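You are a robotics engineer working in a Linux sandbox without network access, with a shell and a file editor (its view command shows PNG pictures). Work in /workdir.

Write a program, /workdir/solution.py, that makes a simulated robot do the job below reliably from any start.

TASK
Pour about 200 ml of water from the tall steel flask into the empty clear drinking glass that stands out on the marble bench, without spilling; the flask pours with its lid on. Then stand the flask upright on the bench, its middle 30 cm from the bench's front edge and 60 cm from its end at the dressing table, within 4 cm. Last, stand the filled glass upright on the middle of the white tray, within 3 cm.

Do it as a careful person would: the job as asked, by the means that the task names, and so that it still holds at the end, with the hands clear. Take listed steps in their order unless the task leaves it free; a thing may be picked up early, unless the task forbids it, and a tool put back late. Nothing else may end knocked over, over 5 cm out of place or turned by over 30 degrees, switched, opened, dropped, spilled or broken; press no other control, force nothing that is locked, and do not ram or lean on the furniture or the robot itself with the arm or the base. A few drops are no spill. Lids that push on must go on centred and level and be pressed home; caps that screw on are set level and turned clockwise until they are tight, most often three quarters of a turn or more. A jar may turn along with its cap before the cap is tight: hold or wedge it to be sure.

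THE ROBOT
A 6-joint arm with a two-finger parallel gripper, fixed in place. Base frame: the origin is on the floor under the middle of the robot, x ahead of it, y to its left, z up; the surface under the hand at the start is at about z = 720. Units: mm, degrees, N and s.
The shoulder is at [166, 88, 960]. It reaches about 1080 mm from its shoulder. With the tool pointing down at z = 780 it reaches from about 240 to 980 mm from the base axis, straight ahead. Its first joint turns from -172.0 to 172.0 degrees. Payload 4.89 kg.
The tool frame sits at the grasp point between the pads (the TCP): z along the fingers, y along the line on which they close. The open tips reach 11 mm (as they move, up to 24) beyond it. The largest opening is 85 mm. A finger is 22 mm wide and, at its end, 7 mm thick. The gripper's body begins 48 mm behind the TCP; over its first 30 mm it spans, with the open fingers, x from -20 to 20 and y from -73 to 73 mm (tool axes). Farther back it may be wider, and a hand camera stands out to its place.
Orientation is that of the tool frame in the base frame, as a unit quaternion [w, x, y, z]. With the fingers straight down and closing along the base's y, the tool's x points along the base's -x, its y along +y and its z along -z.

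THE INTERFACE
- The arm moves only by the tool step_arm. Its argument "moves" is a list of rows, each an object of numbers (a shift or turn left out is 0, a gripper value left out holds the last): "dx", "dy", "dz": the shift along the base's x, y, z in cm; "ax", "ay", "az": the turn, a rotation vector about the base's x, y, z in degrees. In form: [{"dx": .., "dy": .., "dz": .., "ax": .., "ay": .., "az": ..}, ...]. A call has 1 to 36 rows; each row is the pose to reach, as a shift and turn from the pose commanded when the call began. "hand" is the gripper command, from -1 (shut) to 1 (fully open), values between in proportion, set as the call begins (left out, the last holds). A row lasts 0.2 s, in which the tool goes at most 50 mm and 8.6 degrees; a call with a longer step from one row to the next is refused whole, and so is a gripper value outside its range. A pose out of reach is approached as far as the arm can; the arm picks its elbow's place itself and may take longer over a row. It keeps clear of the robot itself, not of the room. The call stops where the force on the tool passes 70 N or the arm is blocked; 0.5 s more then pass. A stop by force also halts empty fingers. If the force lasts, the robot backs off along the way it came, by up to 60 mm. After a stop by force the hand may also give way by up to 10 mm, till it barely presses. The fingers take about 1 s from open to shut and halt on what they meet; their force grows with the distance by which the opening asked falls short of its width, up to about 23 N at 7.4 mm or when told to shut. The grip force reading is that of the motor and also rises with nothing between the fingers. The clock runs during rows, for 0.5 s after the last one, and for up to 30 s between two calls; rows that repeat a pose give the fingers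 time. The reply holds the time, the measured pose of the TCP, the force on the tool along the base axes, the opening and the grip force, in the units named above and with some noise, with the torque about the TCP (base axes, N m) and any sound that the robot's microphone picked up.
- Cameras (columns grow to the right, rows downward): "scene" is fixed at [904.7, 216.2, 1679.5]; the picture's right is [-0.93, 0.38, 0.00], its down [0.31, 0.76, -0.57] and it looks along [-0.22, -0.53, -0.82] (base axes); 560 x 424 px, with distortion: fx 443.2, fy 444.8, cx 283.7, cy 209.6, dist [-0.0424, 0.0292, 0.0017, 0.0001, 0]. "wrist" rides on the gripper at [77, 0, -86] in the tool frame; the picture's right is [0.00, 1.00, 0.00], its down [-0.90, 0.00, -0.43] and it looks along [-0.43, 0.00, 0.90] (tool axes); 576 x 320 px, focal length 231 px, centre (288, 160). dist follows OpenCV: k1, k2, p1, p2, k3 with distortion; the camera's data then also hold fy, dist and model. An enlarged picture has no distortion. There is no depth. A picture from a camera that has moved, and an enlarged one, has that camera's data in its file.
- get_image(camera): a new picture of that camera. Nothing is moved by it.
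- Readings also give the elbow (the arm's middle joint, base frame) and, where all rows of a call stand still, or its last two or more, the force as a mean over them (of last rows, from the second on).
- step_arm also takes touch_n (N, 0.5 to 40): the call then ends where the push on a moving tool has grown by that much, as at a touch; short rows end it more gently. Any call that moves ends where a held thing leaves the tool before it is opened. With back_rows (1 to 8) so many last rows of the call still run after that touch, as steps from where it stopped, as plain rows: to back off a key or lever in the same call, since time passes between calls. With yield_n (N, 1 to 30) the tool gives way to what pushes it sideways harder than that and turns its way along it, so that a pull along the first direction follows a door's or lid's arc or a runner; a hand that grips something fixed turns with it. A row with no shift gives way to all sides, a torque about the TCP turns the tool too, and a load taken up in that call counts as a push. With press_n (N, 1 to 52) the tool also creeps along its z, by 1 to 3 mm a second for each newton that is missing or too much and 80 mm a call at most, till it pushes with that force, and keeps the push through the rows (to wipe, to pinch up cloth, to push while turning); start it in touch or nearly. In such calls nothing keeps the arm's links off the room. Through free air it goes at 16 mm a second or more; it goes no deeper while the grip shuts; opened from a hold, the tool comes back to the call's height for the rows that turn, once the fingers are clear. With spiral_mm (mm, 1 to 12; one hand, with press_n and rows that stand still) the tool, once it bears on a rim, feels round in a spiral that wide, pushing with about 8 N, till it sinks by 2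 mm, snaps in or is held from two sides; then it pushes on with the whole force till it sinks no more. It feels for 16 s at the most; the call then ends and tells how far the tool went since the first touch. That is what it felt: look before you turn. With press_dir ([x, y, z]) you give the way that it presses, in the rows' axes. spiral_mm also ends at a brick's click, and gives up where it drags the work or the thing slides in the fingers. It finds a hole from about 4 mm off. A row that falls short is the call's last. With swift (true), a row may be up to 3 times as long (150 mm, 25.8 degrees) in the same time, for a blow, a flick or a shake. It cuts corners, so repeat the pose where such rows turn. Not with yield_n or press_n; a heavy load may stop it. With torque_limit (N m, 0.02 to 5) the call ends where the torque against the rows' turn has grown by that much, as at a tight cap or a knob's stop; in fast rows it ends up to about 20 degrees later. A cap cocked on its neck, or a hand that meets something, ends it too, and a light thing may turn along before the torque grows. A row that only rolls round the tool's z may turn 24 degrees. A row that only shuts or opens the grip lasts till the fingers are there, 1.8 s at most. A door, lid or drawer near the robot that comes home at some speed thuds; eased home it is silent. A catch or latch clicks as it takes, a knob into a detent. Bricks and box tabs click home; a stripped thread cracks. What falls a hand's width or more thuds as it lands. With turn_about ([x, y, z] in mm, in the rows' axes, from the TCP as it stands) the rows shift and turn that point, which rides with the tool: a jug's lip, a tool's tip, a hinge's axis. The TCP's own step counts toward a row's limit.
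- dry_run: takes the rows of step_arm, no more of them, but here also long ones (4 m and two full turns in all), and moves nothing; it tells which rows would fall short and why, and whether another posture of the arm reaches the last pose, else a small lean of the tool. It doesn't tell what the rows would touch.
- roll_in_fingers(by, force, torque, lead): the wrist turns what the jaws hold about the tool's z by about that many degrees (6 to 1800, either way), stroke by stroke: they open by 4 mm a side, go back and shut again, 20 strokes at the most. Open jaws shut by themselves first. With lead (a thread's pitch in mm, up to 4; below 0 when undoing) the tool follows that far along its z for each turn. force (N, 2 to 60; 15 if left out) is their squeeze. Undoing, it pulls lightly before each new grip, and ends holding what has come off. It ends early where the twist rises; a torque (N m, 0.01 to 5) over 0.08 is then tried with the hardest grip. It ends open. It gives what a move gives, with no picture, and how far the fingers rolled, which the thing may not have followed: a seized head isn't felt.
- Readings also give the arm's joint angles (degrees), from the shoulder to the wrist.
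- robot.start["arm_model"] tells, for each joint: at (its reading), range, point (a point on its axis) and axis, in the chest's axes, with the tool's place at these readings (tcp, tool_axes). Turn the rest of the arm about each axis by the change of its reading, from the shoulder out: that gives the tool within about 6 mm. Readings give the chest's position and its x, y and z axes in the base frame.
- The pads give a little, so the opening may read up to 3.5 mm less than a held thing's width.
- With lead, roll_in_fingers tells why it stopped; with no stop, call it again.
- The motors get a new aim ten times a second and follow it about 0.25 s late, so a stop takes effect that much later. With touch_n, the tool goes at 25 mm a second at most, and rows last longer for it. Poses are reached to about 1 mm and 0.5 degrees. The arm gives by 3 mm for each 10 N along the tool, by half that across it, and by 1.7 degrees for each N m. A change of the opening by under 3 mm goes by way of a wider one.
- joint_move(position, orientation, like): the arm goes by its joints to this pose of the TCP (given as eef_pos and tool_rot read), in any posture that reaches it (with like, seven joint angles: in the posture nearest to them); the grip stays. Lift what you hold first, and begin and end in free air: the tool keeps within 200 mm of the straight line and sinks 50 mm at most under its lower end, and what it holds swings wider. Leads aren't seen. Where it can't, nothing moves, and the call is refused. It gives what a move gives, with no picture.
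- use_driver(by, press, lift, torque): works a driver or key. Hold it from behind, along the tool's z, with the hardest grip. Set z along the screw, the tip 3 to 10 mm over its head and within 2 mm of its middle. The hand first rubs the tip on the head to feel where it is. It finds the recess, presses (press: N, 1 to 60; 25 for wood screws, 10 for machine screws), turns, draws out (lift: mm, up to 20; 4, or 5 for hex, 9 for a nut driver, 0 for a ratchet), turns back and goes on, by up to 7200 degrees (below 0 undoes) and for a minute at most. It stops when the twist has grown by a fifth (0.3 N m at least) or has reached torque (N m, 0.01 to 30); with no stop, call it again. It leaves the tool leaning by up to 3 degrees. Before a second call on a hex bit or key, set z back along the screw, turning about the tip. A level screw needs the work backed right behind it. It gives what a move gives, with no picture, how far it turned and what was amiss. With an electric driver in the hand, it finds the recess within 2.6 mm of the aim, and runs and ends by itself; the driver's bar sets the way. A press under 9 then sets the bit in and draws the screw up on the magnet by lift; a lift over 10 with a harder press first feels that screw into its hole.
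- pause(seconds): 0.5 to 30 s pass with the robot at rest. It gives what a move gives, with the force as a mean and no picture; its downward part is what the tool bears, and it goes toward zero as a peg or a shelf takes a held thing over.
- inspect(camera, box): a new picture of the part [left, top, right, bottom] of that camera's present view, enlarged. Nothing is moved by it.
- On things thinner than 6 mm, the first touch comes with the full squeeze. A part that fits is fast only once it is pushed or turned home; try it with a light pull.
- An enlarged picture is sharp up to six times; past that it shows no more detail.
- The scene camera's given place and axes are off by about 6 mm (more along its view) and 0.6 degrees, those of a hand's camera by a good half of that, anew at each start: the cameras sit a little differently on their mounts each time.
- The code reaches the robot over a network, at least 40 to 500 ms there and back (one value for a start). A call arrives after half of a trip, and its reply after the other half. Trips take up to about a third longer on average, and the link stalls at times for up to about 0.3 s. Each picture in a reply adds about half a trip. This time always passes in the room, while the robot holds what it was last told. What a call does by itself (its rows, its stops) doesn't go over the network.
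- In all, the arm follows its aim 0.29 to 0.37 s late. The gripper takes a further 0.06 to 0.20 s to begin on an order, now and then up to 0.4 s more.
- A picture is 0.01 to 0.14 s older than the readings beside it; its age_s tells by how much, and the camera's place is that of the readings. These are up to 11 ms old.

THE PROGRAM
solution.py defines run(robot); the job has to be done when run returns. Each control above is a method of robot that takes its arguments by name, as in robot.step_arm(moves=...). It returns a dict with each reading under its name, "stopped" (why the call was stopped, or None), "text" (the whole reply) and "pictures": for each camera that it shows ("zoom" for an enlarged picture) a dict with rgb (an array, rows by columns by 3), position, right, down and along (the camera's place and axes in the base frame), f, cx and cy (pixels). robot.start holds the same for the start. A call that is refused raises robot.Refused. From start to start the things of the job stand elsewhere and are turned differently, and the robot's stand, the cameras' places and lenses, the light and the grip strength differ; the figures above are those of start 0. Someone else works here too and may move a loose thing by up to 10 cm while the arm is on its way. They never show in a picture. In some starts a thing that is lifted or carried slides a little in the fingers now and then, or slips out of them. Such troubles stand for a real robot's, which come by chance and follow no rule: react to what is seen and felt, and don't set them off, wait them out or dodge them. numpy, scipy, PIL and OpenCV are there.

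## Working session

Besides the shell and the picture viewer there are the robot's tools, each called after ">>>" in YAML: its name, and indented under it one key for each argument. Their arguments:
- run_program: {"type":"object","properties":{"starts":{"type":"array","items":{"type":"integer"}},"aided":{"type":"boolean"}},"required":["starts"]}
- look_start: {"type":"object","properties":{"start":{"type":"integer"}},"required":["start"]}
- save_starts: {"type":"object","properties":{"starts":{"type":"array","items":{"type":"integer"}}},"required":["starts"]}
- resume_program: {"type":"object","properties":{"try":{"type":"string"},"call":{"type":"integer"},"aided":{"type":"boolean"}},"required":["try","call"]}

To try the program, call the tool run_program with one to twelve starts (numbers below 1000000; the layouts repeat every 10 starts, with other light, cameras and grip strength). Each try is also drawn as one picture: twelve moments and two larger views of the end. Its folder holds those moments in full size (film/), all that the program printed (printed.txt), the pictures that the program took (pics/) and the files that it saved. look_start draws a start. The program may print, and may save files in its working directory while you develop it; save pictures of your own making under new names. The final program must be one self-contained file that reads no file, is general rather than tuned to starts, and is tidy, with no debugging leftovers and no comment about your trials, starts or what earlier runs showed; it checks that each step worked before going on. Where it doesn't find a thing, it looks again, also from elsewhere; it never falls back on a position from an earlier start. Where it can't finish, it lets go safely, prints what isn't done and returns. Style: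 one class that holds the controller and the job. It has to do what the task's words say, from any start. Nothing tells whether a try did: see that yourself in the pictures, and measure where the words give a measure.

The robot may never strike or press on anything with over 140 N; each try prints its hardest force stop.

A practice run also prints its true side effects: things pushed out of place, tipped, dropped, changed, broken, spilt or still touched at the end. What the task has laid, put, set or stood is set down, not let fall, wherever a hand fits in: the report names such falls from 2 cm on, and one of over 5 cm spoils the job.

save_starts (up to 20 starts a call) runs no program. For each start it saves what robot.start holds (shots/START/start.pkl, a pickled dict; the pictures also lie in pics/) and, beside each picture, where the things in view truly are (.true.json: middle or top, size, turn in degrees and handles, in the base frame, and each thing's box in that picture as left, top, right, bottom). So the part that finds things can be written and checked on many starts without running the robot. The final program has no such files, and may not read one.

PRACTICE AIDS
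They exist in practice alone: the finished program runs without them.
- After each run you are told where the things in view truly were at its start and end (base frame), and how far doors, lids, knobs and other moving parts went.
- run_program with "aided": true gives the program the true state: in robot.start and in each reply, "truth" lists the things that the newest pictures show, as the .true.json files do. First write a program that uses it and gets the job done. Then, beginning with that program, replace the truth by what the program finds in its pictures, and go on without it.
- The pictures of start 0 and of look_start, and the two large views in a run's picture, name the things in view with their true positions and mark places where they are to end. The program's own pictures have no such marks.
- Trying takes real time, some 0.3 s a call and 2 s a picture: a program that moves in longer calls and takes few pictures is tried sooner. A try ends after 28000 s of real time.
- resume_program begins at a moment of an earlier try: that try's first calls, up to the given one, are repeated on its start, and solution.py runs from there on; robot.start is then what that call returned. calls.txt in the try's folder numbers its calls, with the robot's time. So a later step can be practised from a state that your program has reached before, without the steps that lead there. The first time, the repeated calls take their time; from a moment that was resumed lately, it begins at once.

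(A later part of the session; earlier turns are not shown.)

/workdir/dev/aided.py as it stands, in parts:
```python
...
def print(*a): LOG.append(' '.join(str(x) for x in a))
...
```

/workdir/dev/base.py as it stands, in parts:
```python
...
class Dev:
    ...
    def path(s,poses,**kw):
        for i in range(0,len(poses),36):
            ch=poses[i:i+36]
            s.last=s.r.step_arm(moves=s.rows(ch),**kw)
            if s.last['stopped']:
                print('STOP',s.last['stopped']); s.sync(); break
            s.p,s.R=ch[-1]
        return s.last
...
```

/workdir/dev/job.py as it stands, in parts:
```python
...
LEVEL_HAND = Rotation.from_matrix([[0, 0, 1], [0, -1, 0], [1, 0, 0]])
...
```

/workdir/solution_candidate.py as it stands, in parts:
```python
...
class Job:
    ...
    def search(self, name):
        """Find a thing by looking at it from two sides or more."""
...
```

```bash
cd /workdir && sed -n '120,215p' runs/021_start56/log.txt | grep -v "seconds': 3.0" | cut -c1-230; echo; sed -n '140,152p' runs/021_start58/log.txt | cut -c1-330
```

```text
>> search ('glass',)
#95 t230 step_arm 3  p [607.7, -222.3, 1147.8] F [0.8, -0.3, -17.4] M [-1.16, 0.4, -0.01] w 74.8 q5 -81 q6 88  
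#96 t235 step_arm 21  p [343.4, -235.0, 1186.9] F [0.5, 0.2, -18.4] M [-1.01, -0.56, -0.02] w 74.8 q5 34 q6 88  
      look glass: flask [ 308.5 -169.7  -69. ] tilt 4 real tilt 3.9 cmd 0.0 tip(tool) [-154.7  -74.6  -14.4] tip-rim: along 155.2 side -351.7 up 402.8 poured 0 glass [660.0, -117.0, 786.0] 0
#99 t239 step_arm 14  p [493.5, -412.5, 1186.3] F [0.4, -0.4, -19.2] M [-0.42, -1.16, 0.0] w 74.8 q5 44 q6 88  
      look glass: flask [ 424.6 -384.6  -29. ] tilt 4 real tilt 4.0 cmd 0.0 tip(tool) [-156.   -73.9  -12.8] tip-rim: along 154.9 side -352.5 up 402.6 poured 0 glass [660.0, -117.0, 786.0] 0
      find glass [ 661.6 -117.2    0. ] near [ 661.6 -117.2    0. ] score 2.68/4.00 cpu 0.3 ('err', array([ 1.6, -0.2,  0. ]))
<< search None
<< plan_pour (np.float64(87.44444444444444), np.float64(60.0))
#102 t245 step_arm 20  p [811.3, -187.5, 1145.4] F [0.8, 0.3, -17.7] M [-0.43, -1.08, 0.04] w 74.8 q5 13 q6 86  
#103 t247 step_arm 3  p [811.1, -187.4, 1095.3] F [-0.8, 0.7, -18.1] M [-0.46, -1.09, 0.06] w 74.8 q5 13 q6 86  
      look glass: flask [ 742.5 -159.8  -28. ] tilt 4 real tilt 4.0 cmd 0.0 tip(tool) [-155.3  -74.   -12.9] tip-rim: along -8.3 side 1.0 up 311.6 poured 0 glass [660.0, -117.0, 786.0] 0
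      find glass [ 661.6 -117.2    0. ] near [ 661.6 -117.2    0. ] score 0.71/1.00 cpu 0.1 ('err', array([ 1.6, -0.2,  0. ]))
<< glass_stays True
#105 t254 step_arm 31  p [801.1, -182.5, 1009.3] F [0.8, -0.5, -17.6] M [0.57, 0.58, 0.01] w 74.8 q5 13 q6 29  
#107 t279 pause  {'seconds': 20.0} p [801.1, -182.5, 1009.2] F [-0.03, 0.0, -17.72] M [0.53, 0.55, 0.0] w 74.8 q5 13 q6 29  
<< felt_lip [-156.1  -80.   -16.7]
<< felt_lip [-156.1  -80.   -16.7]
      look glass: flask [ 805.2 -198.3  -26. ] tilt 60 real tilt 60.4 cmd 60.0 tip(tool) [-155.6  -73.6  -15.6] tip-rim: along -10.7 side -0.6 up 63.1 poured 0 glass [660.0, -117.0, 786.0] 0
      find glass [ 661.6 -117.2    0. ] near [ 661.6 -117.2    0. ] score 0.72/1.00 cpu 0.1 ('err', array([ 1.6, -0.2,  0. ]))
<< glass_stays True
#109 t284 step_arm 21  p [788.1, -171.3, 990.4] F [0.2, -0.2, -18.4] M [0.7, 0.76, 0.01] w 74.8 q5 13 q6 19  
#111 t294 pause  {'seconds': 5.0} p [788.3, -171.3, 990.2] F [0.03, -0.04, -17.74] M [0.67, 0.77, -0.02] w 74.8 q5 13 q6 20  
<< felt_lip [-156.2  -80.1  -17.6]
      look glass: flask [ 804.9 -196.   -23. ] tilt 71 real tilt 70.7 cmd 70.3 tip(tool) [-155.4  -73.8  -16.2] tip-rim: along -13.2 side 1.5 up 20.0 poured -2 glass [660.0, -117.0, 786.0] 0
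      find glass [ 660.9 -117.9    0. ] near [ 661.6 -117.2    0. ] score 0.56/0.81 cpu 0.1 ('err', array([ 0.9, -0.9,  0. ]))
<< glass_stays True
#113 t296 step_arm 3  p [786.4, -170.1, 992.1] F [-0.5, 0.4, -17.8] M [0.67, 0.75, 0.01] w 74.8 q5 13 q6 19  
#115 t305 pause  {'seconds': 5.0} p [786.4, -170.1, 992.1] F [0.04, -0.07, -17.78] M [0.67, 0.74, 0.01] w 74.8 q5 13 q6 19  
<< felt_lip [-156.3  -80.8  -18.7]
      look glass: flask [ 802.8 -195.3  -22. ] tilt 71 real tilt 71.4 cmd 71.3 tip(tool) [-155.2  -74.6  -17.5] tip-rim: along -11.8 side 0.6 up 20.7 poured -6 glass [660.0, -117.0, 786.0] 0
      find glass [ 661.6 -116.9    0. ] near [ 661.6 -117.2    0. ] score 0.56/0.81 cpu 0.1 ('err', array([1.6, 0.1, 0. ]))
<< glass_stays True
#117 t307 step_arm 3  p [786.1, -168.3, 994.6] F [0.6, 1.3, -17.6] M [0.73, 0.73, 0.0] w 74.8 q5 13 q6 19  
#119 t316 pause  {'seconds': 5.0} p [786.0, -168.3, 994.4] F [0.0, 0.03, -17.73] M [0.68, 0.71, 0.0] w 74.8 q5 13 q6 19  
<< felt_lip [-155.7  -80.8  -18.7]
      look glass: flask [ 803.6 -195.8  -20. ] tilt 72 real tilt 72.2 cmd 72.3 tip(tool) [-155.   -74.1  -18.5] tip-rim: along -12.8 side 0.5 up 21.3 poured -1 glass [660.0, -117.0, 786.0] 0
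      find glass [ 661.6 -116.9    0. ] near [ 661.6 -117.2    0. ] score 0.56/0.81 cpu 0.1 ('err', array([1.6, 0.1, 0. ]))
<< glass_stays True
#121 t318 step_arm 3  p [783.9, -167.4, 997.0] F [-0.4, 0.0, -18.1] M [0.68, 0.76, -0.01] w 74.8 q5 13 q6 17  
#123 t328 pause  {'seconds': 5.0} p [784.0, -167.4, 997.0] F [-0.1, 0.03, -16.9] M [0.68, 0.78, 0.01] w 74.8 q5 13 q6 17  
<< felt_lip [-155.8  -80.1  -18.6]
      look glass: flask [ 802.5 -196.   -19. ] tilt 73 real tilt 73.4 cmd 73.3 tip(tool) [-155.4  -74.6  -19. ] tip-rim: along -13.1 side 0.1 up 20.7 poured 84 glass [660.0, -117.0, 786.0] 0
      find glass [ 661.6 -116.9    0. ] near [ 661.6 -117.2    0. ] score 0.56/0.81 cpu 0.1 ('err', array([1.6, 0.1, 0. ]))
<< glass_stays True
#125 t330 step_arm 3  p [781.9, -165.4, 998.6] F [-1.0, 0.5, -17.9] M [0.67, 0.78, -0.02] w 74.8 q5 13 q6 16  
#127 t339 pause  {'seconds': 5.0} p [781.9, -165.4, 998.8] F [-0.1, -0.14, -16.42] M [0.64, 0.77, -0.01] w 74.8 q5 13 q6 16  
<< felt_lip [-156.   -80.7  -17.4]
      look glass: flask [ 801.4 -195.5  -17. ] tilt 74 real tilt 74.4 cmd 74.3 tip(tool) [-155.3  -74.3  -19.9] tip-rim: along -12.6 side -0.5 up 20.6 poured 132 glass [660.0, -117.0, 786.0] 0
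      find glass [ 661.6 -117.2    0. ] near [ 661.6 -117.2    0. ] score 0.54/0.81 cpu 0.1 ('err', array([ 1.6, -0.2,  0. ]))
<< glass_stays True
#129 t341 step_arm 2  p [779.9, -165.5, 1000.6] F [0.8, -0.1, -16.9] M [0.62, 0.73, 0.03] w 74.8 q5 13 q6 15  
#131 t355 pause  {'seconds': 10.0} p [779.6, -165.1, 1000.6] F [0.02, -0.11, -16.22] M [0.64, 0.73, 0.01] w 74.8 q5 13 q6 15  
<< felt_lip [-155.6  -82.2  -18.8]
      look glass: flask [ 799.4 -195.5  -17. ] tilt 75 real tilt 74.7 cmd 75.0 tip(tool) [-155.2  -74.4  -20.6] tip-rim: along -11.3 side -1.5 up 21.6 poured 153 glass [660.0, -117.0, 786.0] 0
      find glass [ 661.6 -117.2    0. ] near [ 661.6 -117.2    0. ] score 0.56/0.81 cpu 0.1 ('err', array([ 1.6, -0.2,  0. ]))
<< glass_stays True
#133 t357 step_arm 2  p [780.4, -163.9, 1001.7] F [0.5, -0.4, -16.3] M [0.66, 0.71, 0.0] w 74.8 q5 13 q6 15  
#135 t371 pause  {'seconds': 10.0} p [780.4, -163.9, 1001.6] F [-0.02, -0.07, -16.08] M [0.68, 0.73, 0.02] w 74.8 q5 13 q6 15  
<< felt_lip [-155.   -81.9  -19.4]
      look glass: flask [ 800.2 -195.   -15. ] tilt 75 real tilt 75.3 cmd 75.5 tip(tool) [-155.5  -74.7  -20.6] tip-rim: along -12.1 side -0.4 up 21.4 poured 167 glass [660.0, -117.0, 786.0] 0
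      find glass [ 661.6 -117.2    0. ] near [ 661.6 -117.2    0. ] score 0.55/0.81 cpu 0.1 ('err', array([ 1.6, -0.2,  0. ]))
<< glass_stays True
#137 t373 step_arm 1  p [779.8, -163.6, 1001.8] F [-0.6, 1.3, -15.4] M [0.68, 0.71, -0.04] w 74.8 q5 13 q6 14  
#139 t387 pause  {'seconds': 10.0} p [778.8, -163.3, 1002.0] F [0.01, -0.05, -15.42] M [0.66, 0.67, -0.04] w 74.8 q5 13 q6 14  
#140 t391 step_arm 16  p [806.6, -179.6, 1008.4] F [0.3, -0.3, -14.8] M [0.52, 0.46, -0.05] w 74.8 q5 12 q6 29  
#142 t416 pause  {'seconds': 20.0} p [806.5, -179.6, 1008.3] F [0.03, 0.04, -15.39] M [0.53, 0.45, -0.04] w 74.8 q5 12 q6 29  
#143 t423 step_arm 31  p [816.2, -185.4, 1094.2] F [0.4, -0.4, -16.0] M [-0.34, -1.04, -0.01] w 74.8 q5 12 q6 87  
<< plan_stand (np.float64(39.22976302512268), array([ 542. , -380.6,  300. ]))
#144 t425 step_arm 3  p [814.7, -185.9, 1146.8] F [-0.1, -0.4, -14.8] M [-0.35, -1.04, -0.01] w 74.8 q5 12 q6 88  
#145 t429 step_arm 18  p [588.8, -445.2, 1146.4] F [0.4, -0.1, -15.2] M [-0.79, -0.73, -0.06] w 74.8 q5 13 q6 86  
      look glass: flask [ 539.2 -388.5  -55. ] tilt 3 real tilt 3.5 cmd 0.0 tip(tool) [-154.9  -75.2  -22.6] tip-rim: along -91.5 side -249.8 up 364.2 poured 237 glass [660.0, -117.0, 786.0] 0
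      find glass [ 661.6 -117.2    0. ] near [ 661.6 -117.2    0. ] score 0.67/1.06 cpu 0.1 ('err', array([ 1.6, -0.2,  0. ]))
<< still_there True
#148 t438 step_arm 10 {'touch_n': 4.0} p [588.8, -447.3, 960.2] F [0.0, -0.2, -15.1] M [-0.8, -0.75, -0.01] w 74.8 q5 13 q6 85  
      look glass: flask [ 539.2 -390.5  -55. ] tilt 4 real tilt 3.7 cmd 0.0 tip(tool) [-155.2  -75.3  -22.6] tip-rim: along -92.9 side -250.8 up 178.1 poured 237 glass [660.0, -117.0, 786.0] 0
      find glass [ 661.6 -117.2    0. ] near [ 661.6 -117.2    0. ] score 0.68/1.00 cpu 0.1 ('err', array([ 1.6, -0.2,  0. ]))
<< still_there True
>> set_down ()
#151 t441 pause  {'seconds': 1.0} p [588.9, -447.4, 960.7] F [-0.21, -0.01, -15.31] M [-0.8, -0.72, 0.0] w 74.8 q5 13 q6 85  
#152 t442 step_arm 3  p [588.9, -446.1, 960.6] F [-0.3, 0.1, -15.0] M [-0.89, -0.81, 0.0] w 74.8 q5 13 q6 89  
#153 t448 step_arm 27 {'touch_n': np.float64(9.186)} p [589.6, -446.6, 932.1] F [-0.9, 0.3, -6.8] M [-0.01, 0.04, -0.02] w 74.8 q5 13 q6 93 STOP stopped in row 25: the force on the tool changed by as much as was ask 
#154 t450 pause  {'seconds': 1.0} p [589.4, -445.9, 932.2] F [0.84, -1.87, -4.7] M [-0.31, 0.01, 0.11] w 74.8 q5 13 q6 92  
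#155 t453 step_arm 7 {'hand': 0.2941176470588236} p [588.6, -445.7, 932.5] F [0.22, -1.02, 0.18] M [-0.03, 0.01, 0.04] w 55.1 q5 12 q6 93  
#156 t454 step_arm 3  p [588.7, -445.7, 931.9] F [-0.7, 0.8, 0.3] M [0.01, 0.0, -0.02] w 55.1 q5 12 q6 90  
#157 t456 pause  {'seconds': 1.0} p [588.7, -445.8, 931.9] F [0.07, -0.06, -0.06] M [-0.03, -0.04, 0.02] w 55.1 q5 12 q6 90  

#95 t303 pause  {'seconds': 10.0} p [706.0, -344.6, 1005.4] F [-0.05, 0.06, -15.76] M [0.92, 0.01, -0.02] w 75.0 q5 -23 q6 14  
#96 t307 step_arm 18  p [711.9, -379.9, 1010.8] F [0.7, -0.4, -16.0] M [0.56, -0.05, 0.02] w 75.0 q5 -21 q6 32  
#97 t311 pause  {'seconds': 3.0} p [712.0, -379.8, 1010.8] F [0.01, -0.09, -15.83] M [0.6, -0.04, -0.01] w 75.0 q5 -21 q6 32  
#98 t332 pause  {'seconds': 20.0} p [711.9, -379.8, 1010.8] F [0.02, -0.03, -15.77] M [0.57, -0.04, -0.01] w 75.0 q5 -21 q6 32  
#99 t339 step_arm 31  p [714.5, -389.9, 1095.4] F [-0.2, 0.7, -16.1] M [-1.2, -0.34, 0.03] w 75.0 q5 -21 q6 89  
<< plan_stand (45.0, array([ 515.4, -484. ,  240. ]))
#100 t341 step_arm 3  p [714.7, -389.9, 1145.5] F [-0.1, 0.4, -15.7] M [-1.2, -0.39, -0.02] w 75.0 q5 -21 q6 88  
#101 t345 step_arm 15  p [481.2, -556.4, 1146.4] F [-0.6, -0.2, -16.8] M [-1.21, 0.53, -0.02] w 75.5 q5 -40 q6 88  
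      look glass: flask [ 513.9 -481.4 -117. ] tilt 1 real tilt 1.1 cmd 0.0 tip(tool) [-156.2  -81.5  -12.8] tip-rim: along -221.3 side -12.9 up 370.5 poured 194 glass [671.0, -227.0, 786.0] 0
      find glass [ 671.  -228.3    0. ] near [ 671.  -227.7    0. ] score 0.61/1.00 cpu 0.2 ('err', array([ 0. , -1.3,  0. ]))
<< still_there True
#104 t348 step_arm 10 {'touch_n': 4.0} p [481.1, -557.4, 1133.5] F [0.2, -0.3, -16.0] M [-0.77, 0.34, 0.01] w 84.1 q5 -40 q6 87 STOP stopped in row 2: the force on the tool changed by as much as was aske 
#105 t349 step_arm 1  p [480.6, -558.7, 1151.0] F [-0.4, 0.0, -15.7] M [-0.81, 0.28, 0.0] w 84.1 q5 -40 q6 87  
```

```bash
cd /workdir && python3 - <<'E'
import re,glob,os
for d in sorted(glob.glob('runs/*')):
    for fn in ('log.txt','printed.txt'):
        p=os.path.join(d,fn)
        if not os.path.exists(p): continue
        ws=[];gl=[]
        for l in open(p):
            m=re.search(r'F \[([-\d.]+), ([-\d.]+), ([-\d.]+)\].* w ([\d.]+)',l)
            if m and float(m[3])<-13: ws.append(float(m[4]))
            if m and -6<float(m[3])<-3 and 55<float(m[4])<76 and 'q6' in l and abs(float(re.search(r'q6 (-?\d+)',l)[1]))<50: gl.append(float(m[4]))
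        if ws: print(d,'flask w',min(ws),max(ws),'glass',(min(gl),max(gl)) if gl else '', '  <<<' if max(ws)-min(ws)>1.5 else '', '  GL' if gl and max(gl)-min(gl)>0.8 else ''); break
E
sed -n '152,200p' runs/021_start58/log.txt | grep -E "^#|look|<<|>>" | cut -c1-230; cat runs/021_start58/printed.txt | tail -5; ls runs/021_start58
```

```text
runs/008_start12 flask w 26.7 26.7 glass   
runs/008_start14 flask w 74.8 75.0 glass   
runs/009_start14 flask w 74.9 75.4 glass   
runs/009_start19 flask w 74.9 74.9 glass   
runs/015_start3 flask w 74.9 74.9 glass (67.0, 67.0)  
runs/016_start20 flask w 75.0 75.0 glass (67.4, 67.4)  
runs/016_start21 flask w 74.6 74.6 glass (67.3, 69.2)    GL
runs/016_start22 flask w 75.1 75.8 glass   
runs/016_start24 flask w 74.7 74.7 glass (67.8, 67.8)  
runs/016_start25 flask w 52.1 75.5 glass    <<< 
runs/016_start26 flask w 58.5 75.6 glass    <<< 
runs/016_start27 flask w 57.2 75.9 glass    <<< 
runs/016_start28 flask w 74.9 75.1 glass (68.4, 68.4)  
runs/016_start29 flask w 54.6 75.3 glass    <<< 
runs/018_start20 flask w 75.3 75.3 glass (65.1, 65.1)  
runs/018_start21 flask w 74.6 74.8 glass (63.0, 66.6)    GL
runs/018_start22 flask w 75.4 76.2 glass (64.4, 64.4)  
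runs/018_start23 flask w 75.2 75.7 glass (65.9, 65.9)  
runs/018_start24 flask w 74.3 75.3 glass (63.5, 64.0)  
runs/018_start25 flask w 74.9 75.5 glass   
runs/018_start26 flask w 75.4 76.1 glass   
runs/018_start27 flask w 75.1 76.1 glass (66.2, 66.2)  
runs/018_start28 flask w 75.6 75.6 glass (64.9, 64.9)  
runs/018_start29 flask w 74.4 75.3 glass (65.7, 65.7)  
runs/019_start30 flask w 74.9 74.9 glass (65.3, 65.3)  
runs/019_start31 flask w 74.7 74.7 glass (64.7, 64.7)  
runs/019_start32 flask w 74.6 74.6 glass (63.4, 65.2)    GL
runs/019_start33 flask w 53.7 76.1 glass    <<< 
runs/019_start34 flask w 74.8 75.3 glass (64.3, 64.3)  
runs/019_start35 flask w 74.7 75.7 glass (65.2, 66.1)    GL
runs/019_start36 flask w 74.9 75.5 glass (63.8, 63.8)  
runs/019_start37 flask w 75.1 75.9 glass (64.9, 64.9)  
runs/019_start38 flask w 74.7 75.4 glass (64.4, 64.4)  
runs/019_start39 flask w 74.7 75.5 glass (63.5, 64.2)  
runs/020_start40 flask w 75.0 75.7 glass (65.1, 65.1)  
runs/020_start41 flask w 74.8 75.5 glass (63.7, 63.7)  
runs/020_start42 flask w 75.0 75.0 glass (64.7, 64.7)  
runs/020_start43 flask w 74.7 75.2 glass (65.7, 66.6)    GL
runs/020_start44 flask w 74.6 74.7 glass (63.9, 63.9)  
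runs/020_start45 flask w 75.2 75.2 glass (65.2, 66.0)  
runs/020_start46 flask w 75.4 75.4 glass (63.9, 63.9)  
runs/020_start47 flask w 75.0 76.1 glass (63.9, 64.3)  
runs/020_start48 flask w 75.3 75.3 glass (65.1, 65.1)  
runs/020_start49 flask w 75.2 75.2 glass (64.1, 64.1)  
runs/021_start50 flask w 75.2 75.9 glass (63.5, 63.5)  
runs/021_start51 flask w 74.6 75.4 glass (63.7, 64.1)  
runs/021_start52 flask w 75.2 75.2 glass   
runs/021_start53 flask w 75.0 75.0 glass   
runs/021_start54 flask w 74.9 74.9 glass   
runs/021_start55 flask w 75.4 75.4 glass (67.4, 67.4)  
runs/021_start56 flask w 74.8 74.8 glass (63.9, 63.9)  
runs/021_start57 flask w 75.2 76.1 glass (66.8, 66.8)  
runs/021_start58 flask w 75.0 84.1 glass    <<< 
runs/021_start59 flask w 74.6 75.6 glass (64.4, 64.4)  
#105 t349 step_arm 1  p [480.6, -558.7, 1151.0] F [-0.4, 0.0, -15.7] M [-0.81, 0.28, 0.0] w 84.1 q5 -40 q6 87  
>> search ('glass',)
#106 t357 step_arm 35  p [409.1, -10.8, 1189.4] F [0.5, -0.5, -15.9] M [-0.73, 0.44, -0.02] w 84.1 q5 -134 q6 86  
      look glass: flask [ 444.8   42.7 -130. ] tilt 11 real tilt 11.1 cmd 0.0 tip(tool) [-160.8  -55.4    1.2] tip-rim: along 161.3 side -338.3 up 382.4 poured 194 glass [671.0, -227.0, 786.0] 0
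#109 t364 step_arm 23  p [706.1, -240.7, 1189.6] F [-0.1, -0.2, -15.8] M [-0.9, 0.18, 0.01] w 84.1 q5 -72 q6 87  
#110 t369 step_arm 23  p [361.6, -264.2, 1187.9] F [0.3, -0.3, -15.0] M [-0.84, -0.12, 0.0] w 84.1 q5 16 q6 85  
#111 t375 step_arm 22  p [448.5, -694.5, 1152.4] F [0.8, 0.7, -16.5] M [-0.89, 0.36, 0.0] w 84.1 q5 -34 q6 91  
#112 t378 step_arm 10  p [447.2, -692.9, 963.5] F [-0.4, 0.5, -16.0] M [-0.87, 0.37, -0.03] w 84.1 q5 -34 q6 90  
>> set_down ()
#113 t380 pause  {'seconds': 1.0} p [447.3, -692.9, 963.5] F [0.17, 0.02, -15.86] M [-0.93, 0.3, -0.02] w 84.1 q5 -34 q6 90  
#114 t382 step_arm 6  p [446.6, -693.9, 966.5] F [-0.4, 0.3, -14.7] M [-1.03, 0.4, 0.02] w 84.1 q5 -34 q6 95  
#115 t388 step_arm 27 {'touch_n': np.float64(9.516)} p [444.5, -695.1, 941.1] F [-2.1, -2.0, -2.3] M [-0.47, 0.08, 0.1] w 84.5 q5 -34 q6 96 STOP stopped in row 24: the force on the tool changed by as much as was ask 
#116 t390 pause  {'seconds': 1.0} p [445.5, -694.6, 941.5] F [-3.03, -2.26, -2.46] M [-0.69, 0.18, 0.02] w 84.5 q5 -34 q6 96  
#117 t393 step_arm 7 {'hand': 0.2941176470588236} p [445.5, -693.9, 941.2] F [-2.57, -2.43, -1.87] M [-0.22, 0.14, 0.18] w 55.7 q5 -34 q6 96  
#118 t395 step_arm 6  p [445.6, -694.3, 941.7] F [-2.5, -1.8, -1.0] M [-0.08, 0.08, 0.07] w 55.1 q5 -34 q6 91  
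#119 t397 pause  {'seconds': 1.0} p [445.6, -694.4, 941.7] F [-2.79, -2.7, -0.74] M [-0.07, 0.09, 0.06] w 55.1 q5 -34 q6 91  
#120 t398 step_arm 1  p [444.6, -695.4, 941.8] F [-2.8, -2.8, -2.2] M [-0.1, 0.08, 0.03] w 55.9 q5 -34 q6 91  
#121 t400 pause  {'seconds': 1.0} p [444.7, -695.5, 941.8] F [-2.14, -2.34, -1.85] M [-0.11, 0.04, 0.09] w 55.9 q5 -34 q6 91  
#122 t401 step_arm 1  p [443.9, -697.9, 942.5] F [-2.9, -2.4, -1.8] M [-0.11, 0.04, 0.08] w 55.9 q5 -34 q6 91  
#123 t403 pause  {'seconds': 1.0} p [444.0, -698.0, 942.5] F [-2.06, -2.43, -1.8] M [-0.11, 0.06, 0.08] w 55.9 q5 -34 q6 91  
#124 t404 step_arm 1  p [442.9, -698.4, 942.3] F [-0.5, 0.2, 0.9] M [0.01, 0.0, 0.0] w 55.3 q5 -34 q6 91  
#125 t406 pause  {'seconds': 1.0} p [442.6, -698.6, 942.0] F [-0.45, 0.11, -0.08] M [0.01, 0.02, 0.03] w 55.3 q5 -34 q6 92  
#126 t407 step_arm 1  p [442.0, -700.7, 941.8] F [0.3, 0.3, -0.1] M [-0.01, -0.01, 0.03] w 55.3 q5 -34 q6 92  
#127 t409 pause  {'seconds': 1.0} p [442.0, -700.7, 942.0] F [-0.01, -0.03, 0.01] M [0.0, 0.0, 0.0] w 55.3 q5 -34 q6 92  
#128 t417 step_arm 34 {'touch_n': 1.5} p [356.1, -650.3, 941.0] F [-0.4, 0.0, 0.3] M [0.0, -0.02, -0.01] w 55.3 q5 -25 q6 91  
<< set_down None
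#129 t426 step_arm 27 {'touch_n': 4.0} p [357.4, -650.1, 1150.0] F [0.8, 0.0, -0.1] M [-0.02, 0.0, 0.04] w 55.3 q5 -25 q6 91  
Stopped, because the arm was stopped on its way. Not done: standing the flask at its place, standing the glass on the tray, checking the flask's place.
calls 129 t 426.1
calls.txt
dump.pkl
film
film.png
log.txt
pics
printed.txt
solution.py
```

```bash
cd /workdir && f=runs/019_start33/log.txt; [ -f $f ] || f=runs/019_start33/printed.txt; grep -n -B8 -A10 "w 53.7" $f | cut -c1-220 | head -60; tail -3 runs/019_start33/printed.txt
```

```text
192-#164 t441 step_arm 1  p [515.2, -527.2, 932.9] F [-0.2, 0.5, 0.6] M [0.0, -0.01, -0.01] w 55.3 q5 -45 q6 97  
193-#165 t442 pause  {'seconds': 1.0} p [515.2, -527.1, 932.9] F [0.0, -0.11, -0.09] M [-0.03, 0.0, -0.01] w 55.3 q5 -45 q6 97  
194-#166 t443 step_arm 1  p [515.7, -525.4, 932.9] F [0.1, 0.5, 0.4] M [-0.02, -0.01, -0.01] w 55.3 q5 -45 q6 97  
195-#167 t445 pause  {'seconds': 1.0} p [515.7, -525.4, 932.8] F [-0.12, -0.16, 0.18] M [-0.01, 0.01, 0.0] w 55.3 q5 -45 q6 97  
196-#168 t446 step_arm 34 {'touch_n': 1.5} p [512.9, -524.0, 934.0] F [0.1, 0.3, 0.4] M [-0.02, 0.02, -0.03] w 55.3 q5 -45 q6 97 STOP stopped in row 3: the force on the tool changed by as much as was aske 
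197-#169 t448 pause  {'seconds': 1.0} p [513.1, -524.4, 932.8] F [0.04, -0.05, -0.03] M [-0.02, -0.04, 0.02] w 55.3 q5 -45 q6 97  
198-#170 t449 step_arm 33 {'touch_n': 1.5} p [505.5, -519.6, 933.6] F [-1.0, -2.8, 0.4] M [-0.08, 0.03, -0.01] w 55.3 q5 -44 q6 96 STOP stopped in row 5: the force on the tool changed by as much as was aske 
199-Stopped, because the fingers do not come free. Not done: standing the flask at its place, standing the glass on the tray, checking the flask's place.
200:#171 t451 step_arm 6  p [505.0, -518.3, 1146.7] F [0.1, -0.2, -15.8] M [-0.83, 0.61, 0.01] w 53.7 q5 -44 q6 95  
#170 t449 step_arm 33 {'touch_n': 1.5} p [505.5, -519.6, 933.6] F [-1.0, -2.8, 0.4] M [-0.08, 0.03, -0.01] w 55.3 q5 -44 q6 96 STOP stopped in row 5: the force on the tool changed by as much as was aske 
Stopped, because the fingers do not come free. Not done: standing the flask at its place, standing the glass on the tray, checking the flask's place.
#171 t451 step_arm 6  p [505.0, -518.3, 1146.7] F [0.1, -0.2, -15.8] M [-0.83, 0.61, 0.01] w 53.7 q5 -44 q6 95  
```

```bash
cd /workdir && python3 - <<'E'
import re,glob,os
for d in sorted(glob.glob('runs/0[12][0189]*')):
    p=os.path.join(d,'log.txt')
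    if not os.path.exists(p): p=os.path.join(d,'printed.txt')
    if not os.path.exists(p): continue
    t=[]
    for l in open(p):
        m=re.search(r'real tilt ([\d.]+) cmd ([-\d.]+) tip\(tool\) \[\s*([-\d.]+)\s+([-\d.]+)\s+([-\d.]+)',l)
        if m: t.append([float(x) for x in m.groups()])
    if t: print(d,'first',t[0],'last',t[-1])
E
cat runs/021_start58/calls.txt | sed -n '98,106p' | cut -c1-300
```

```text
runs/018_start20 first [2.6, 0.0, -154.6, -78.2, -7.1] last [75.0, 76.9, -154.5, -79.3, -17.9]
runs/018_start21 first [2.4, 0.0, -154.9, 79.7, -8.2] last [74.5, 76.9, -154.7, 81.3, -20.1]
runs/018_start22 first [5.3, 0.0, -154.7, 69.3, -8.6] last [74.9, 79.2, -152.0, 86.5, -17.7]
runs/018_start23 first [5.8, 0.0, -155.5, -68.1, -8.5] last [75.1, 78.8, -153.0, -84.3, -23.9]
runs/018_start24 first [2.4, 0.0, -153.7, -78.0, -6.0] last [75.4, 77.1, -154.2, -79.2, -20.3]
runs/018_start25 first [6.4, 0.0, -155.7, 67.3, -9.1] last [74.9, 78.9, -153.4, 85.6, -19.5]
runs/018_start26 first [5.8, 0.0, -154.6, -69.0, -7.8] last [75.3, 78.8, -153.7, -84.4, -20.7]
runs/018_start27 first [5.1, 0.0, -154.2, 69.6, -7.3] last [75.0, 79.8, -151.9, 86.8, -16.3]
runs/018_start28 first [4.7, 0.0, -154.8, -72.8, -8.7] last [74.8, 74.9, -155.8, -74.8, -17.3]
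runs/018_start29 first [6.0, 0.0, -155.4, 68.2, -7.6] last [75.0, 78.8, -153.3, 84.8, -22.4]
runs/019_start30 first [3.0, 0.0, -153.8, -77.2, -8.2] last [75.3, 76.8, -154.6, -78.4, -24.2]
runs/019_start31 first [2.1, 0.0, -153.2, -79.9, -6.7] last [75.3, 77.2, -153.9, -79.4, -18.1]
runs/019_start32 first [2.4, 0.0, -153.7, -79.1, -7.7] last [74.9, 77.0, -153.9, -79.7, -18.1]
runs/019_start33 first [6.8, 0.0, -157.2, -65.9, -8.9] last [75.0, 78.4, -155.0, -83.8, -15.0]
runs/019_start34 first [4.0, 0.0, -155.7, -74.6, -7.4] last [75.0, 76.1, -155.5, -77.1, -23.6]
runs/019_start35 first [6.2, 0.0, -156.0, 67.1, -8.5] last [75.0, 78.2, -154.1, 83.9, -21.8]
runs/019_start36 first [3.6, 0.0, -153.7, -75.9, -7.9] last [75.2, 76.0, -153.9, -77.5, -19.3]
runs/019_start37 first [6.5, 0.0, -156.5, 66.3, -8.3] last [75.2, 76.5, -154.5, 78.7, -26.5]
runs/019_start38 first [6.3, 0.0, -156.8, -66.8, -9.4] last [74.8, 77.9, -155.3, -82.5, -20.1]
runs/019_start39 first [5.8, 0.0, -155.5, 68.8, -9.7] last [75.1, 78.9, -153.1, 85.3, -23.3]
runs/021_start50 first [7.5, 0.0, -157.9, -63.7, -7.5] last [7.2, 0.0, -158.9, -64.1, -12.3]
runs/021_start51 first [3.2, 0.0, -155.2, -75.8, -10.1] last [3.5, 0.0, -156.1, -75.0, -19.7]
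runs/021_start52 first [2.1, 0.0, -153.2, -79.5, -11.8] last [2.1, 0.0, -153.2, -79.5, -11.8]
runs/021_start53 first [4.5, 0.0, -152.6, -72.3, -9.5] last [4.5, 0.0, -153.7, -71.6, -9.4]
runs/021_start54 first [3.6, 0.0, -153.5, -75.5, -8.3] last [3.6, 0.0, -153.5, -75.5, -8.3]
runs/021_start55 first [5.6, 0.0, -157.2, 68.8, -5.3] last [5.0, 0.0, -158.7, 70.8, -17.8]
runs/021_start56 first [3.0, 0.0, -154.2, -75.9, -14.8] last [3.7, 0.0, -155.2, -75.3, -22.6]
runs/021_start57 first [5.7, 0.0, -154.9, 68.8, -7.9] last [5.8, 0.0, -155.2, 69.3, -20.7]
runs/021_start58 first [2.3, 0.0, -157.4, -79.3, -8.4] last [11.1, 0.0, -160.8, -55.4, 1.2]
runs/021_start59 first [5.8, 0.0, -155.4, 68.0, -10.0] last [5.1, 0.0, -155.6, 72.3, -20.6]
98 332.0 s pause
99 339.2 s step_arm
100 341.0 s step_arm
101 344.9 s step_arm
102 345.3 s get_image
103 345.9 s inspect
104 348.1 s step_arm
105 349.3 s step_arm
106 357.3 s step_arm
```

```bash
cd /workdir && ls runs/021_start58/pics | grep png | tr '\n' ' '; grep -E "look (glass|flask)|felt" runs/021_start58/log.txt | cut -c1-200; sed -n 1,60p runs/021_start58/log.txt | grep -E "^#|NUDGE|<<|>>" | cut -c1-200
```

```text
000_scene.png 000_wrist.png 004_wrist.png 006_wrist.png 010_wrist.png 011_scene.png 013_wrist.png 014_scene.png 016_wrist.png 017_scene.png 019_wrist.png 020_scene.png 032_wrist.png 033_zoom.png 038_wrist.png 039_zoom.png 045_wrist.png 046_zoom.png 049_wrist.png 050_zoom.png 052_wrist.png 053_zoom.png 067_zoom.png 073_zoom.png 078_zoom.png 083_zoom.png 088_zoom.png 093_zoom.png 098_zoom.png 103_zoom.png 108_zoom.png 113_zoom.png 118_zoom.png 130_wrist.png 131_zoom.png 136_wrist.png 137_zoom.png       look flask: flask [ 480.4 -617.6 -119. ] tilt 0 glass [671.0, -227.0, 786.0] 0
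      look flask: flask [ 480.4 -617.6 -119. ] tilt 0 glass [671.0, -227.0, 786.0] 0
      look flask: flask [ 480.4 -617.6 -119. ] tilt 0 glass [671.0, -227.0, 786.0] 0
      look flask: flask [ 480.4 -617.6 -119. ] tilt 0 glass [671.0, -227.0, 786.0] 0
      look flask: flask [ 480.4 -617.6 -119. ] tilt 0 glass [671.0, -227.0, 786.0] 0
      look glass: flask [ 689.1 -309.   -79. ] tilt 2 real tilt 2.3 cmd 0.0 tip(tool) [-157.4  -79.3   -8.4] tip-rim: along -3.1 side 1.9 up 316.0 poured 0 glass [671.0, -227.0, 786.0] 0
<< felt_lip [-158.   -79.1  -16.7]
<< felt_lip [-158.   -79.1  -16.7]
      look glass: flask [ 702.3 -383.2  -76. ] tilt 59 real tilt 58.7 cmd 60.0 tip(tool) [-157.   -79.2  -11.3] tip-rim: along -4.2 side 2.0 up 62.8 poured 0 glass [671.0, -227.0, 786.0] 0
<< felt_lip [-156.   -81.7  -18.6]
      look glass: flask [ 703.8 -381.3  -74. ] tilt 68 real tilt 68.6 cmd 70.3 tip(tool) [-157.6  -79.4  -11.8] tip-rim: along -4.7 side 3.7 up 22.9 poured 1 glass [671.0, -227.0, 786.0] 0
<< felt_lip [-157.7  -82.4  -17.6]
      look glass: flask [ 703.5 -380.4  -73. ] tilt 69 real tilt 69.3 cmd 71.3 tip(tool) [-156.4  -79.6  -11. ] tip-rim: along -4.4 side 5.1 up 21.5 poured -4 glass [671.0, -227.0, 786.0] 0
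<< felt_lip [-157.7  -80.8  -15.9]
      look glass: flask [ 703.5 -381.4  -73. ] tilt 70 real tilt 70.3 cmd 72.3 tip(tool) [-156.5  -80.8  -12.8] tip-rim: along -5.6 side 3.5 up 21.2 poured -7 glass [671.0, -227.0, 786.0] 0
<< felt_lip [-155.5  -81.2  -17.1]
      look glass: flask [ 703.3 -381.4  -72. ] tilt 71 real tilt 71.3 cmd 73.3 tip(tool) [-156.8  -79.8  -11.2] tip-rim: along -6.7 side 4.2 up 22.9 poured 2 glass [671.0, -227.0, 786.0] 0
<< felt_lip [-155.5  -81.9  -18.2]
      look glass: flask [ 703.3 -379.4  -72. ] tilt 72 real tilt 71.7 cmd 74.3 tip(tool) [-156.5  -80.8  -12.6] tip-rim: along -5.1 side 3.6 up 22.8 poured -2 glass [671.0, -227.0, 786.0] 0
<< felt_lip [-155.7  -82.9  -17.2]
      look glass: flask [ 703.3 -377.4  -72. ] tilt 73 real tilt 72.9 cmd 75.3 tip(tool) [-156.6  -81.2  -12.2] tip-rim: along -3.9 side 4.7 up 22.3 poured 48 glass [671.0, -227.0, 786.0] 0
<< felt_lip [-156.6  -82.2  -15.8]
      look glass: flask [ 702.8 -377.6  -70. ] tilt 74 real tilt 74.1 cmd 76.3 tip(tool) [-156.6  -81.1  -12.6] tip-rim: along -5.0 side 4.4 up 20.8 poured 109 glass [671.0, -227.0, 786.0] 0
<< felt_lip [-157.6  -82.   -16. ]
      look glass: flask [ 701.5 -377.7  -69. ] tilt 75 real tilt 74.9 cmd 77.3 tip(tool) [-156.2  -81.2  -14. ] tip-rim: along -5.1 side 2.0 up 20.4 poured 181 glass [671.0, -227.0, 786.0] 0
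<< felt_lip [-156.6  -81.8  -14. ]
      look glass: flask [ 700.5 -377.7  -69. ] tilt 75 real tilt 75.0 cmd 77.5 tip(tool) [-156.5  -81.6  -13.2] tip-rim: along -5.1 side 2.4 up 21.5 poured 176 glass [671.0, -227.0, 786.0] 0
      look glass: flask [ 513.9 -481.4 -117. ] tilt 1 real tilt 1.1 cmd 0.0 tip(tool) [-156.2  -81.5  -12.8] tip-rim: along -221.3 side -12.9 up 370.5 poured 194 glass [671.0, -227.0, 786.0] 0
      look glass: flask [ 444.8   42.7 -130. ] tilt 11 real tilt 11.1 cmd 0.0 tip(tool) [-160.8  -55.4    1.2] tip-rim: along 161.3 side -338.3 up 382.4 poured 194 glass [671.0, -227.0, 786.0] 0
#1 t2 step_arm 8 {'hand': 1.0} p [520.5, -182.8, 1229.8] F [-0.2, -0.6, 0.2] M [0.0, -0.02, -0.02] w 84.9 q5 90 q6 -37  
#2 t5 step_arm 8  p [500.3, -11.5, 1229.7] F [-0.6, 0.2, 0.9] M [0.0, 0.02, -0.05] w 84.9 q5 93 q6 34  
#4 t9 step_arm 10  p [344.1, -363.5, 1230.9] F [-0.2, 0.7, 0.2] M [0.01, 0.0, -0.01] w 84.9 q5 85 q6 -70  
#6 t14 joint_move   p [494.0, -375.2, 1280.2] F [0.4, -1.2, -0.6] M [0.0, -0.02, -0.01] w 84.9 q5 -60 q6 -0  
#7 t16 step_arm 7  p [296.8, -498.0, 1225.5] F [-0.6, -0.2, 0.4] M [-0.01, 0.02, 0.01] w 84.9 q5 -77 q6 -9  
#10 t20 step_arm 11  p [433.7, -468.6, 1229.2] F [0.2, -0.1, -0.2] M [0.0, 0.01, 0.01] w 84.9 q5 -39 q6 -76  
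#13 t25 step_arm 13  p [636.2, -173.0, 1230.5] F [1.2, 0.0, 0.3] M [0.04, 0.02, -0.01] w 84.9 q5 -129 q6 55  
#16 t29 step_arm 9  p [527.6, -184.8, 1230.5] F [-0.6, 0.5, 0.6] M [0.0, -0.01, -0.01] w 84.9 q5 -66 q6 -18  
!! NUDGE flask [43.4 40.8] True
<< plan_hook (1, 0)
>> take ('flask',)
#19 t47 step_arm 7 {'hand': 0.2941176470588236} p [527.9, -185.1, 1230.3] F [-0.04, -0.03, -0.13] M [0.02, -0.02, 0.01] w 55.0 q5 -66 q6 -18  
#20 t49 step_arm 6  p [528.6, -183.4, 1230.4] F [0.5, 0.8, 0.3] M [0.0, -0.05, -0.01] w 55.0 q5 -55 q6 0  
#21 t52 step_arm 13  p [414.9, -622.8, 1149.4] F [0.8, 0.5, -0.9] M [-0.01, -0.02, 0.03] w 55.0 q5 -19 q6 90  
#22 t57 step_arm 11 {'touch_n': 4.0} p [411.7, -619.3, 1075.4] F [-0.2, -0.4, 1.3] M [0.01, -0.05, -0.01] w 55.0 q5 -19 q6 90 STOP stopped in row 5: the force on the tool changed by as much as was ask
#23 t59 step_arm 4  p [411.9, -620.8, 1150.3] F [0.3, -0.3, 0.4] M [0.02, 0.01, -0.02] w 55.0 q5 -19 q6 89  
>> search ('flask',)
#24 t62 step_arm 13  p [352.8, -516.9, 1190.6] F [0.4, 1.0, -0.1] M [-0.04, -0.02, 0.07] w 55.0 q5 -11 q6 -1  
#25 t65 step_arm 9  p [354.3, -517.1, 1191.3] F [0.0, -1.0, -0.3] M [0.02, 0.0, 0.01] w 55.0 q5 -29 q6 -59  
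#28 t68 step_arm 4  p [354.5, -517.2, 1190.9] F [0.0, 0.0, 0.4] M [-0.01, -0.02, -0.01] w 55.0 q5 -11 q6 1  
#29 t70 step_arm 6  p [432.5, -421.1, 1189.8] F [0.3, 0.0, 0.8] M [0.02, -0.01, -0.01] w 55.0 q5 -86 q6 -0  
#30 t73 step_arm 9  p [433.6, -423.1, 1191.1] F [0.3, -0.4, -0.4] M [0.01, -0.01, 0.0] w 55.0 q5 -87 q6 -1  
<< search None
<< take False
<< plan_hook (1, 0)
>> take ('flask',)
#33 t78 step_arm 7 {'hand': 0.2941176470588236} p [433.6, -423.1, 1191.3] F [0.15, 0.15, 0.0] M [0.0, 0.01, 0.0] w 55.0 q5 -87 q6 -1  
#34 t80 step_arm 4  p [434.1, -422.5, 1190.3] F [-0.1, -1.1, -0.4] M [-0.02, -0.03, 0.0] w 55.0 q5 -86 q6 0  
#35 t84 step_arm 14  p [360.4, -644.8, 1153.3] F [-0.9, 0.4, 0.8] M [-0.02, 0.02, 0.0] w 55.0 q5 -24 q6 90  
<< still_there True
#38 t96 step_arm 11 {'touch_n': 4.0} p [362.0, -645.7, 932.9] F [-1.1, -0.4, 0.2] M [0.0, 0.0, -0.02] w 55.0 q5 -24 q6 90  
<< still_there True
#41 t100 step_arm 5  p [391.4, -659.4, 933.3] F [-1.0, 0.1, 0.1] M [0.01, 0.05, -0.02] w 55.0 q5 -29 q6 90  
<< still_there True
#44 t103 step_arm 1  p [391.5, -660.4, 932.5] F [0.2, -0.3, 0.8] M [-0.01, 0.04, -0.01] w 55.0 q5 -29 q6 90  
#45 t108 step_arm 22 {'touch_n': 2.0} p [446.1, -693.1, 930.2] F [0.0, 0.0, -0.1] M [-0.02, -0.01, 0.0] w 55.0 q5 -34 q6 90 STOP stopped in row 22: the force on the tool changed by as much as was ask 
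#46 t116 step_arm 7 {'hand': 1.0} p [446.3, -693.2, 931.8] F [0.74, -2.29, 2.32] M [-0.01, -0.05, 0.01] w 75.0 q5 -34 q6 90  
#47 t119 step_arm 11  p [445.7, -693.4, 961.1] F [0.4, -0.9, -17.3] M [-1.23, 0.56, 0.0] w 75.0 q5 -34 q6 88  
#48 t122 pause  {'seconds': 2.0} p [445.7, -693.4, 960.9] F [0.19, -0.07, -17.78] M [-1.23, 0.58, 0.0] w 75.0 q5 -34 q6 88  
<< take True
<< plan_pour (np.float64(64.66666666666666), np.float64(10.0))
```

```bash
cd /workdir && python3 - <<'E'
from PIL import Image
d='runs/021_start58/pics/'
ims=[Image.open(d+n).convert('RGB') for n in ('130_wrist.png','136_wrist.png','131_zoom.png','137_zoom.png')]
print([i.size for i in ims])
W=Image.new('RGB',(1152,320+576))
W.paste(ims[0],(0,0));W.paste(ims[1],(576,0));W.paste(ims[2].resize((576,576)),(0,320));W.paste(ims[3].resize((576,576)),(576,320))
W.save('/tmp/m58.png')
E
```

```text
[(576, 320), (576, 320), (560, 420), (560, 420)]
```

View /tmp/m58.png

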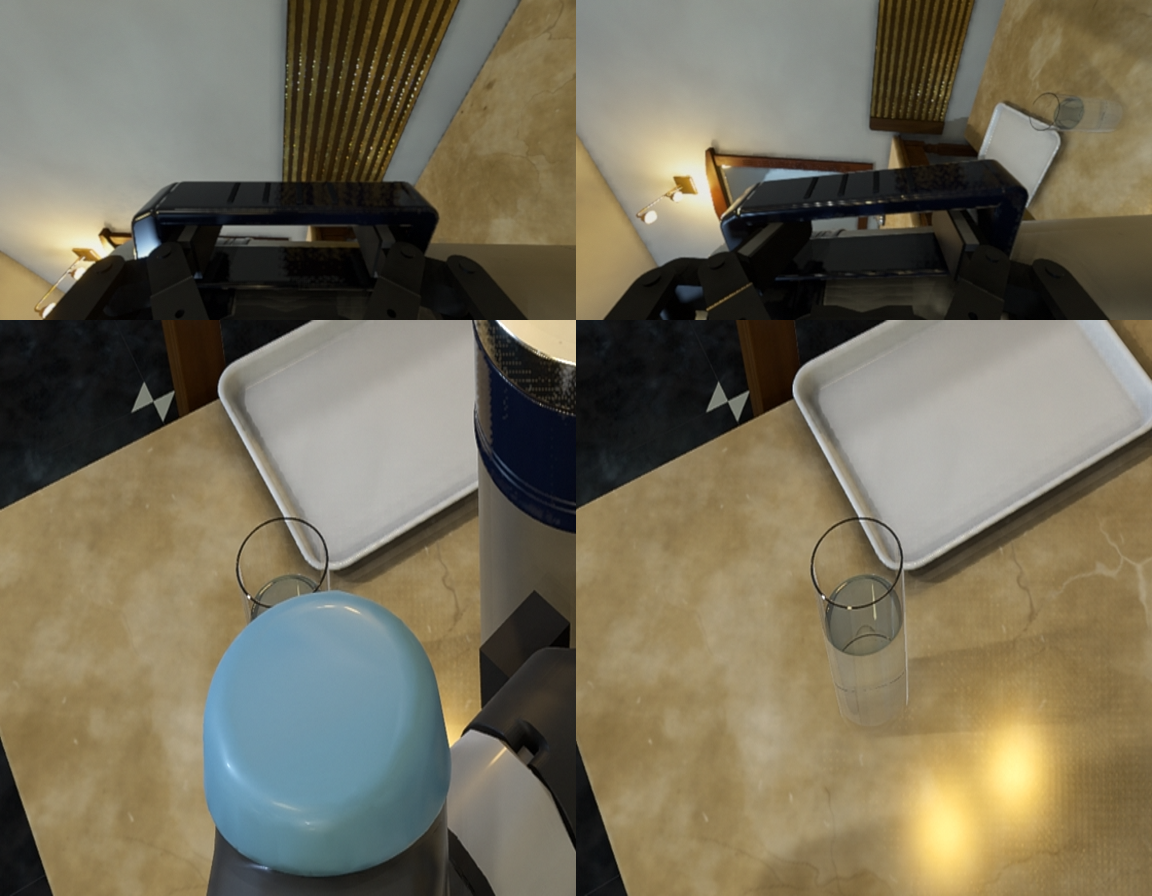

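```bash
cd /workdir && python3 - <<'E'
import re,glob,os,pickle,sys
sys.path.insert(0,'dev')
import numpy as np
rows=[]
for d in sorted(glob.glob('runs/02[01]*')):
    p=os.path.join(d,'log.txt')
    L=[l for l in open(p)]
    seq=[];W0=None
    for i,l in enumerate(L):
        m=re.search(r"pause  \{'seconds': ([\d.]+)\}.*F \[([-\d.]+), ([-\d.]+), ([-\d.]+)\]",l)
        if m and float(m[4])<-13:
            s=float(m[1]);w=-float(m[4])
            if s==20 and W0 is None: W0=w; continue
            if W0: seq.append((s,(W0-w)*101.9))
    print(d[-7:],' '.join(('(%.0f)' if s==3 else '%.0f' if s<20 else '[%.0f]')%v for s,v in seq if s>=3))
E
```

```text
start40 (-11) -7 (4) -14 (0) -2 (-25) -16 (-4) -2 (1) 4 (-2) 26 (59) 71 (109) 148 (177) 184 (197) 199 (195) [192]
start41 (-4) 1 (21) 3 (-10) -6 (-3) 4 (-3) 0 (0) 17 (33) 67 (89) 118 (160) 179 (171) 194 (179) [186]
start42 (17) -8 (-1) 9 (-3) 1 (17) 1 (44) 82 (126) 143 (146) 152 (198) 190 (190) 176 (207) 208 (220) [212]
start43 (-4) -11 (-2) -5 (-7) -5 (30) 48 (83) 87 (122) 178 (197) 163 (191) 192 (193) [184] (211) 189 (203) 204 (215) [205]
start44 (7) 3 (4) 4 (-5) 3 (23) 15 (14) 48 (78) 114 (153) 171 (200) 183 (180) 198 (182) [194]
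start45 (1) 0 (10) -15 (-4) -4 (9) -3 (11) 28 (71) 106 (125) 158 (160) 176 (176) 181 (207) 204 (203) [217]
start46 (2) 0 (11) 8 (1) -2 (8) 4 (-4) 16 (44) 70 (106) 137 (149) 172 (186) 193 (192) [201]
start47 (-3) -6 (3) 10 (7) 1 (1) 6 (7) -4 (18) 19 (61) 101 (127) 141 (161) 178 (181) 186 (208) 207 (208) [210]
start48 (-2) -4 (9) -1 (-3) -2 (8) 3 (23) 13 (40) 67 (113) 147 (173) 175 (196) 202 (194) [208]
start49 (-9) -5 (-2) 6 (5) 1 (3) 3 (42) 61 (106) 128 (167) 163 (192) 203 (208) [206]
start50 (15) -11 (-17) -14 (-33) -14 (-15) -2 (12) -2 (6) 16 (49) 60 (108) 141 (163) 162 (174) 174 (195) 207 (198) [202]
start51 (-4) 5 (9) -9 (13) 13 (44) 58 (108) 135 (187) 174 (166) 177 (205) 196 (192) [194]
start52 
start53 
start54 
start55 (-4) 0 (41) 32 (81) 98 (130) 150 (190) 164 (219) 202 (209) [203]
start56 (-4) -2 (-3) -6 (-10) -1 (55) 84 (115) 132 (154) 153 (174) 167 (217) 234 (223) [237]
start57 (-20) 0 (-3) -10 (0) 9 (-9) -16 (8) -13 (-9) -1 (18) 31 (48) 104 (112) 117 (193) 198 (197) [196]
start58 (0) 1 (-6) -4 (-30) -7 (-18) 2 (-3) -2 (37) 48 (96) 109 (159) 181 (171) 176 (194) 195 (187) [194]
start59 (8) 10 (6) 2 (1) 4 (19) 1 (4) 10 (-7) -1 (22) 15 (48) 71 (113) 143 (177) 182 (176) 184 (203) 196 (196) [206]
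```

```bash
cd /workdir && python3 - <<'E'
import glob,os,pickle,sys
sys.path.insert(0,'dev')
import numpy as np
from job import *
for d in sorted(glob.glob('runs/02[01]*')):
    D=pickle.load(open(d+'/dump.pkl','rb'))
    out=[]
    for l in D['looks']:
        if l['load']=='flask' and 90-abs(l['pose'][5])>65:
            ax=(l['measured'][1]*LEVEL_HAND.inv()).as_matrix()
            roll=np.degrees(np.arctan2(ax[2,1],ax[2,2]))
            out.append((90-abs(roll))-(90-abs(l['pose'][5])))
    print(d[-7:],np.round(out,2))
E
```

```text
start40 [-1.6  -1.64 -1.6  -1.68 -1.53 -1.79 -1.84 -2.04 -1.75 -1.64]
start41 [-1.58 -1.65 -1.59 -1.77 -1.63 -1.89 -1.51 -1.75 -1.42]
start42 [-1.6  -1.61 -1.49 -1.73 -1.61 -1.54 -1.82 -1.7  -1.93]
start43 [-1.75 -1.8  -1.59 -1.72 -1.86 -1.47 -1.71 -1.67]
start44 [-1.74 -1.57 -1.73 -1.7  -1.93 -1.72 -1.59 -1.58]
start45 [-1.78 -1.56 -1.88 -1.88 -1.82 -1.73 -1.84 -1.65 -1.92]
start46 [-1.66 -1.7  -1.82 -1.65 -1.87 -1.77 -1.45 -1.59]
start47 [-1.96 -1.67 -1.72 -1.78 -1.74 -1.82 -1.57 -1.46 -1.73 -1.94]
start48 [-1.75 -1.69 -1.87 -1.79 -2.05 -1.99 -1.66 -1.77]
start49 [-1.57 -2.08 -1.86 -1.95 -1.99 -1.78 -1.85]
start50 [-1.52 -1.69 -1.54 -1.94 -1.74 -1.64 -1.77 -1.52 -1.82 -1.79]
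start51 [-1.92 -1.6  -1.59 -1.83 -1.48 -1.6  -1.88]
start52 []
start53 []
start54 []
start55 [-1.92 -1.81 -1.75 -1.64 -1.97]
start56 [-1.52 -1.73 -1.91 -1.51 -1.59 -1.91 -1.97]
start57 [-1.89 -1.74 -1.6  -1.72 -1.72 -2.03 -1.73 -1.66 -1.93]
start58 [-1.74 -1.75 -1.5  -1.86 -2.04 -1.87 -1.64 -1.57 -1.78]
start59 [-1.37 -1.86 -1.84 -1.44 -1.56 -1.85 -1.69 -1.88 -1.54 -1.56 -1.76]
```

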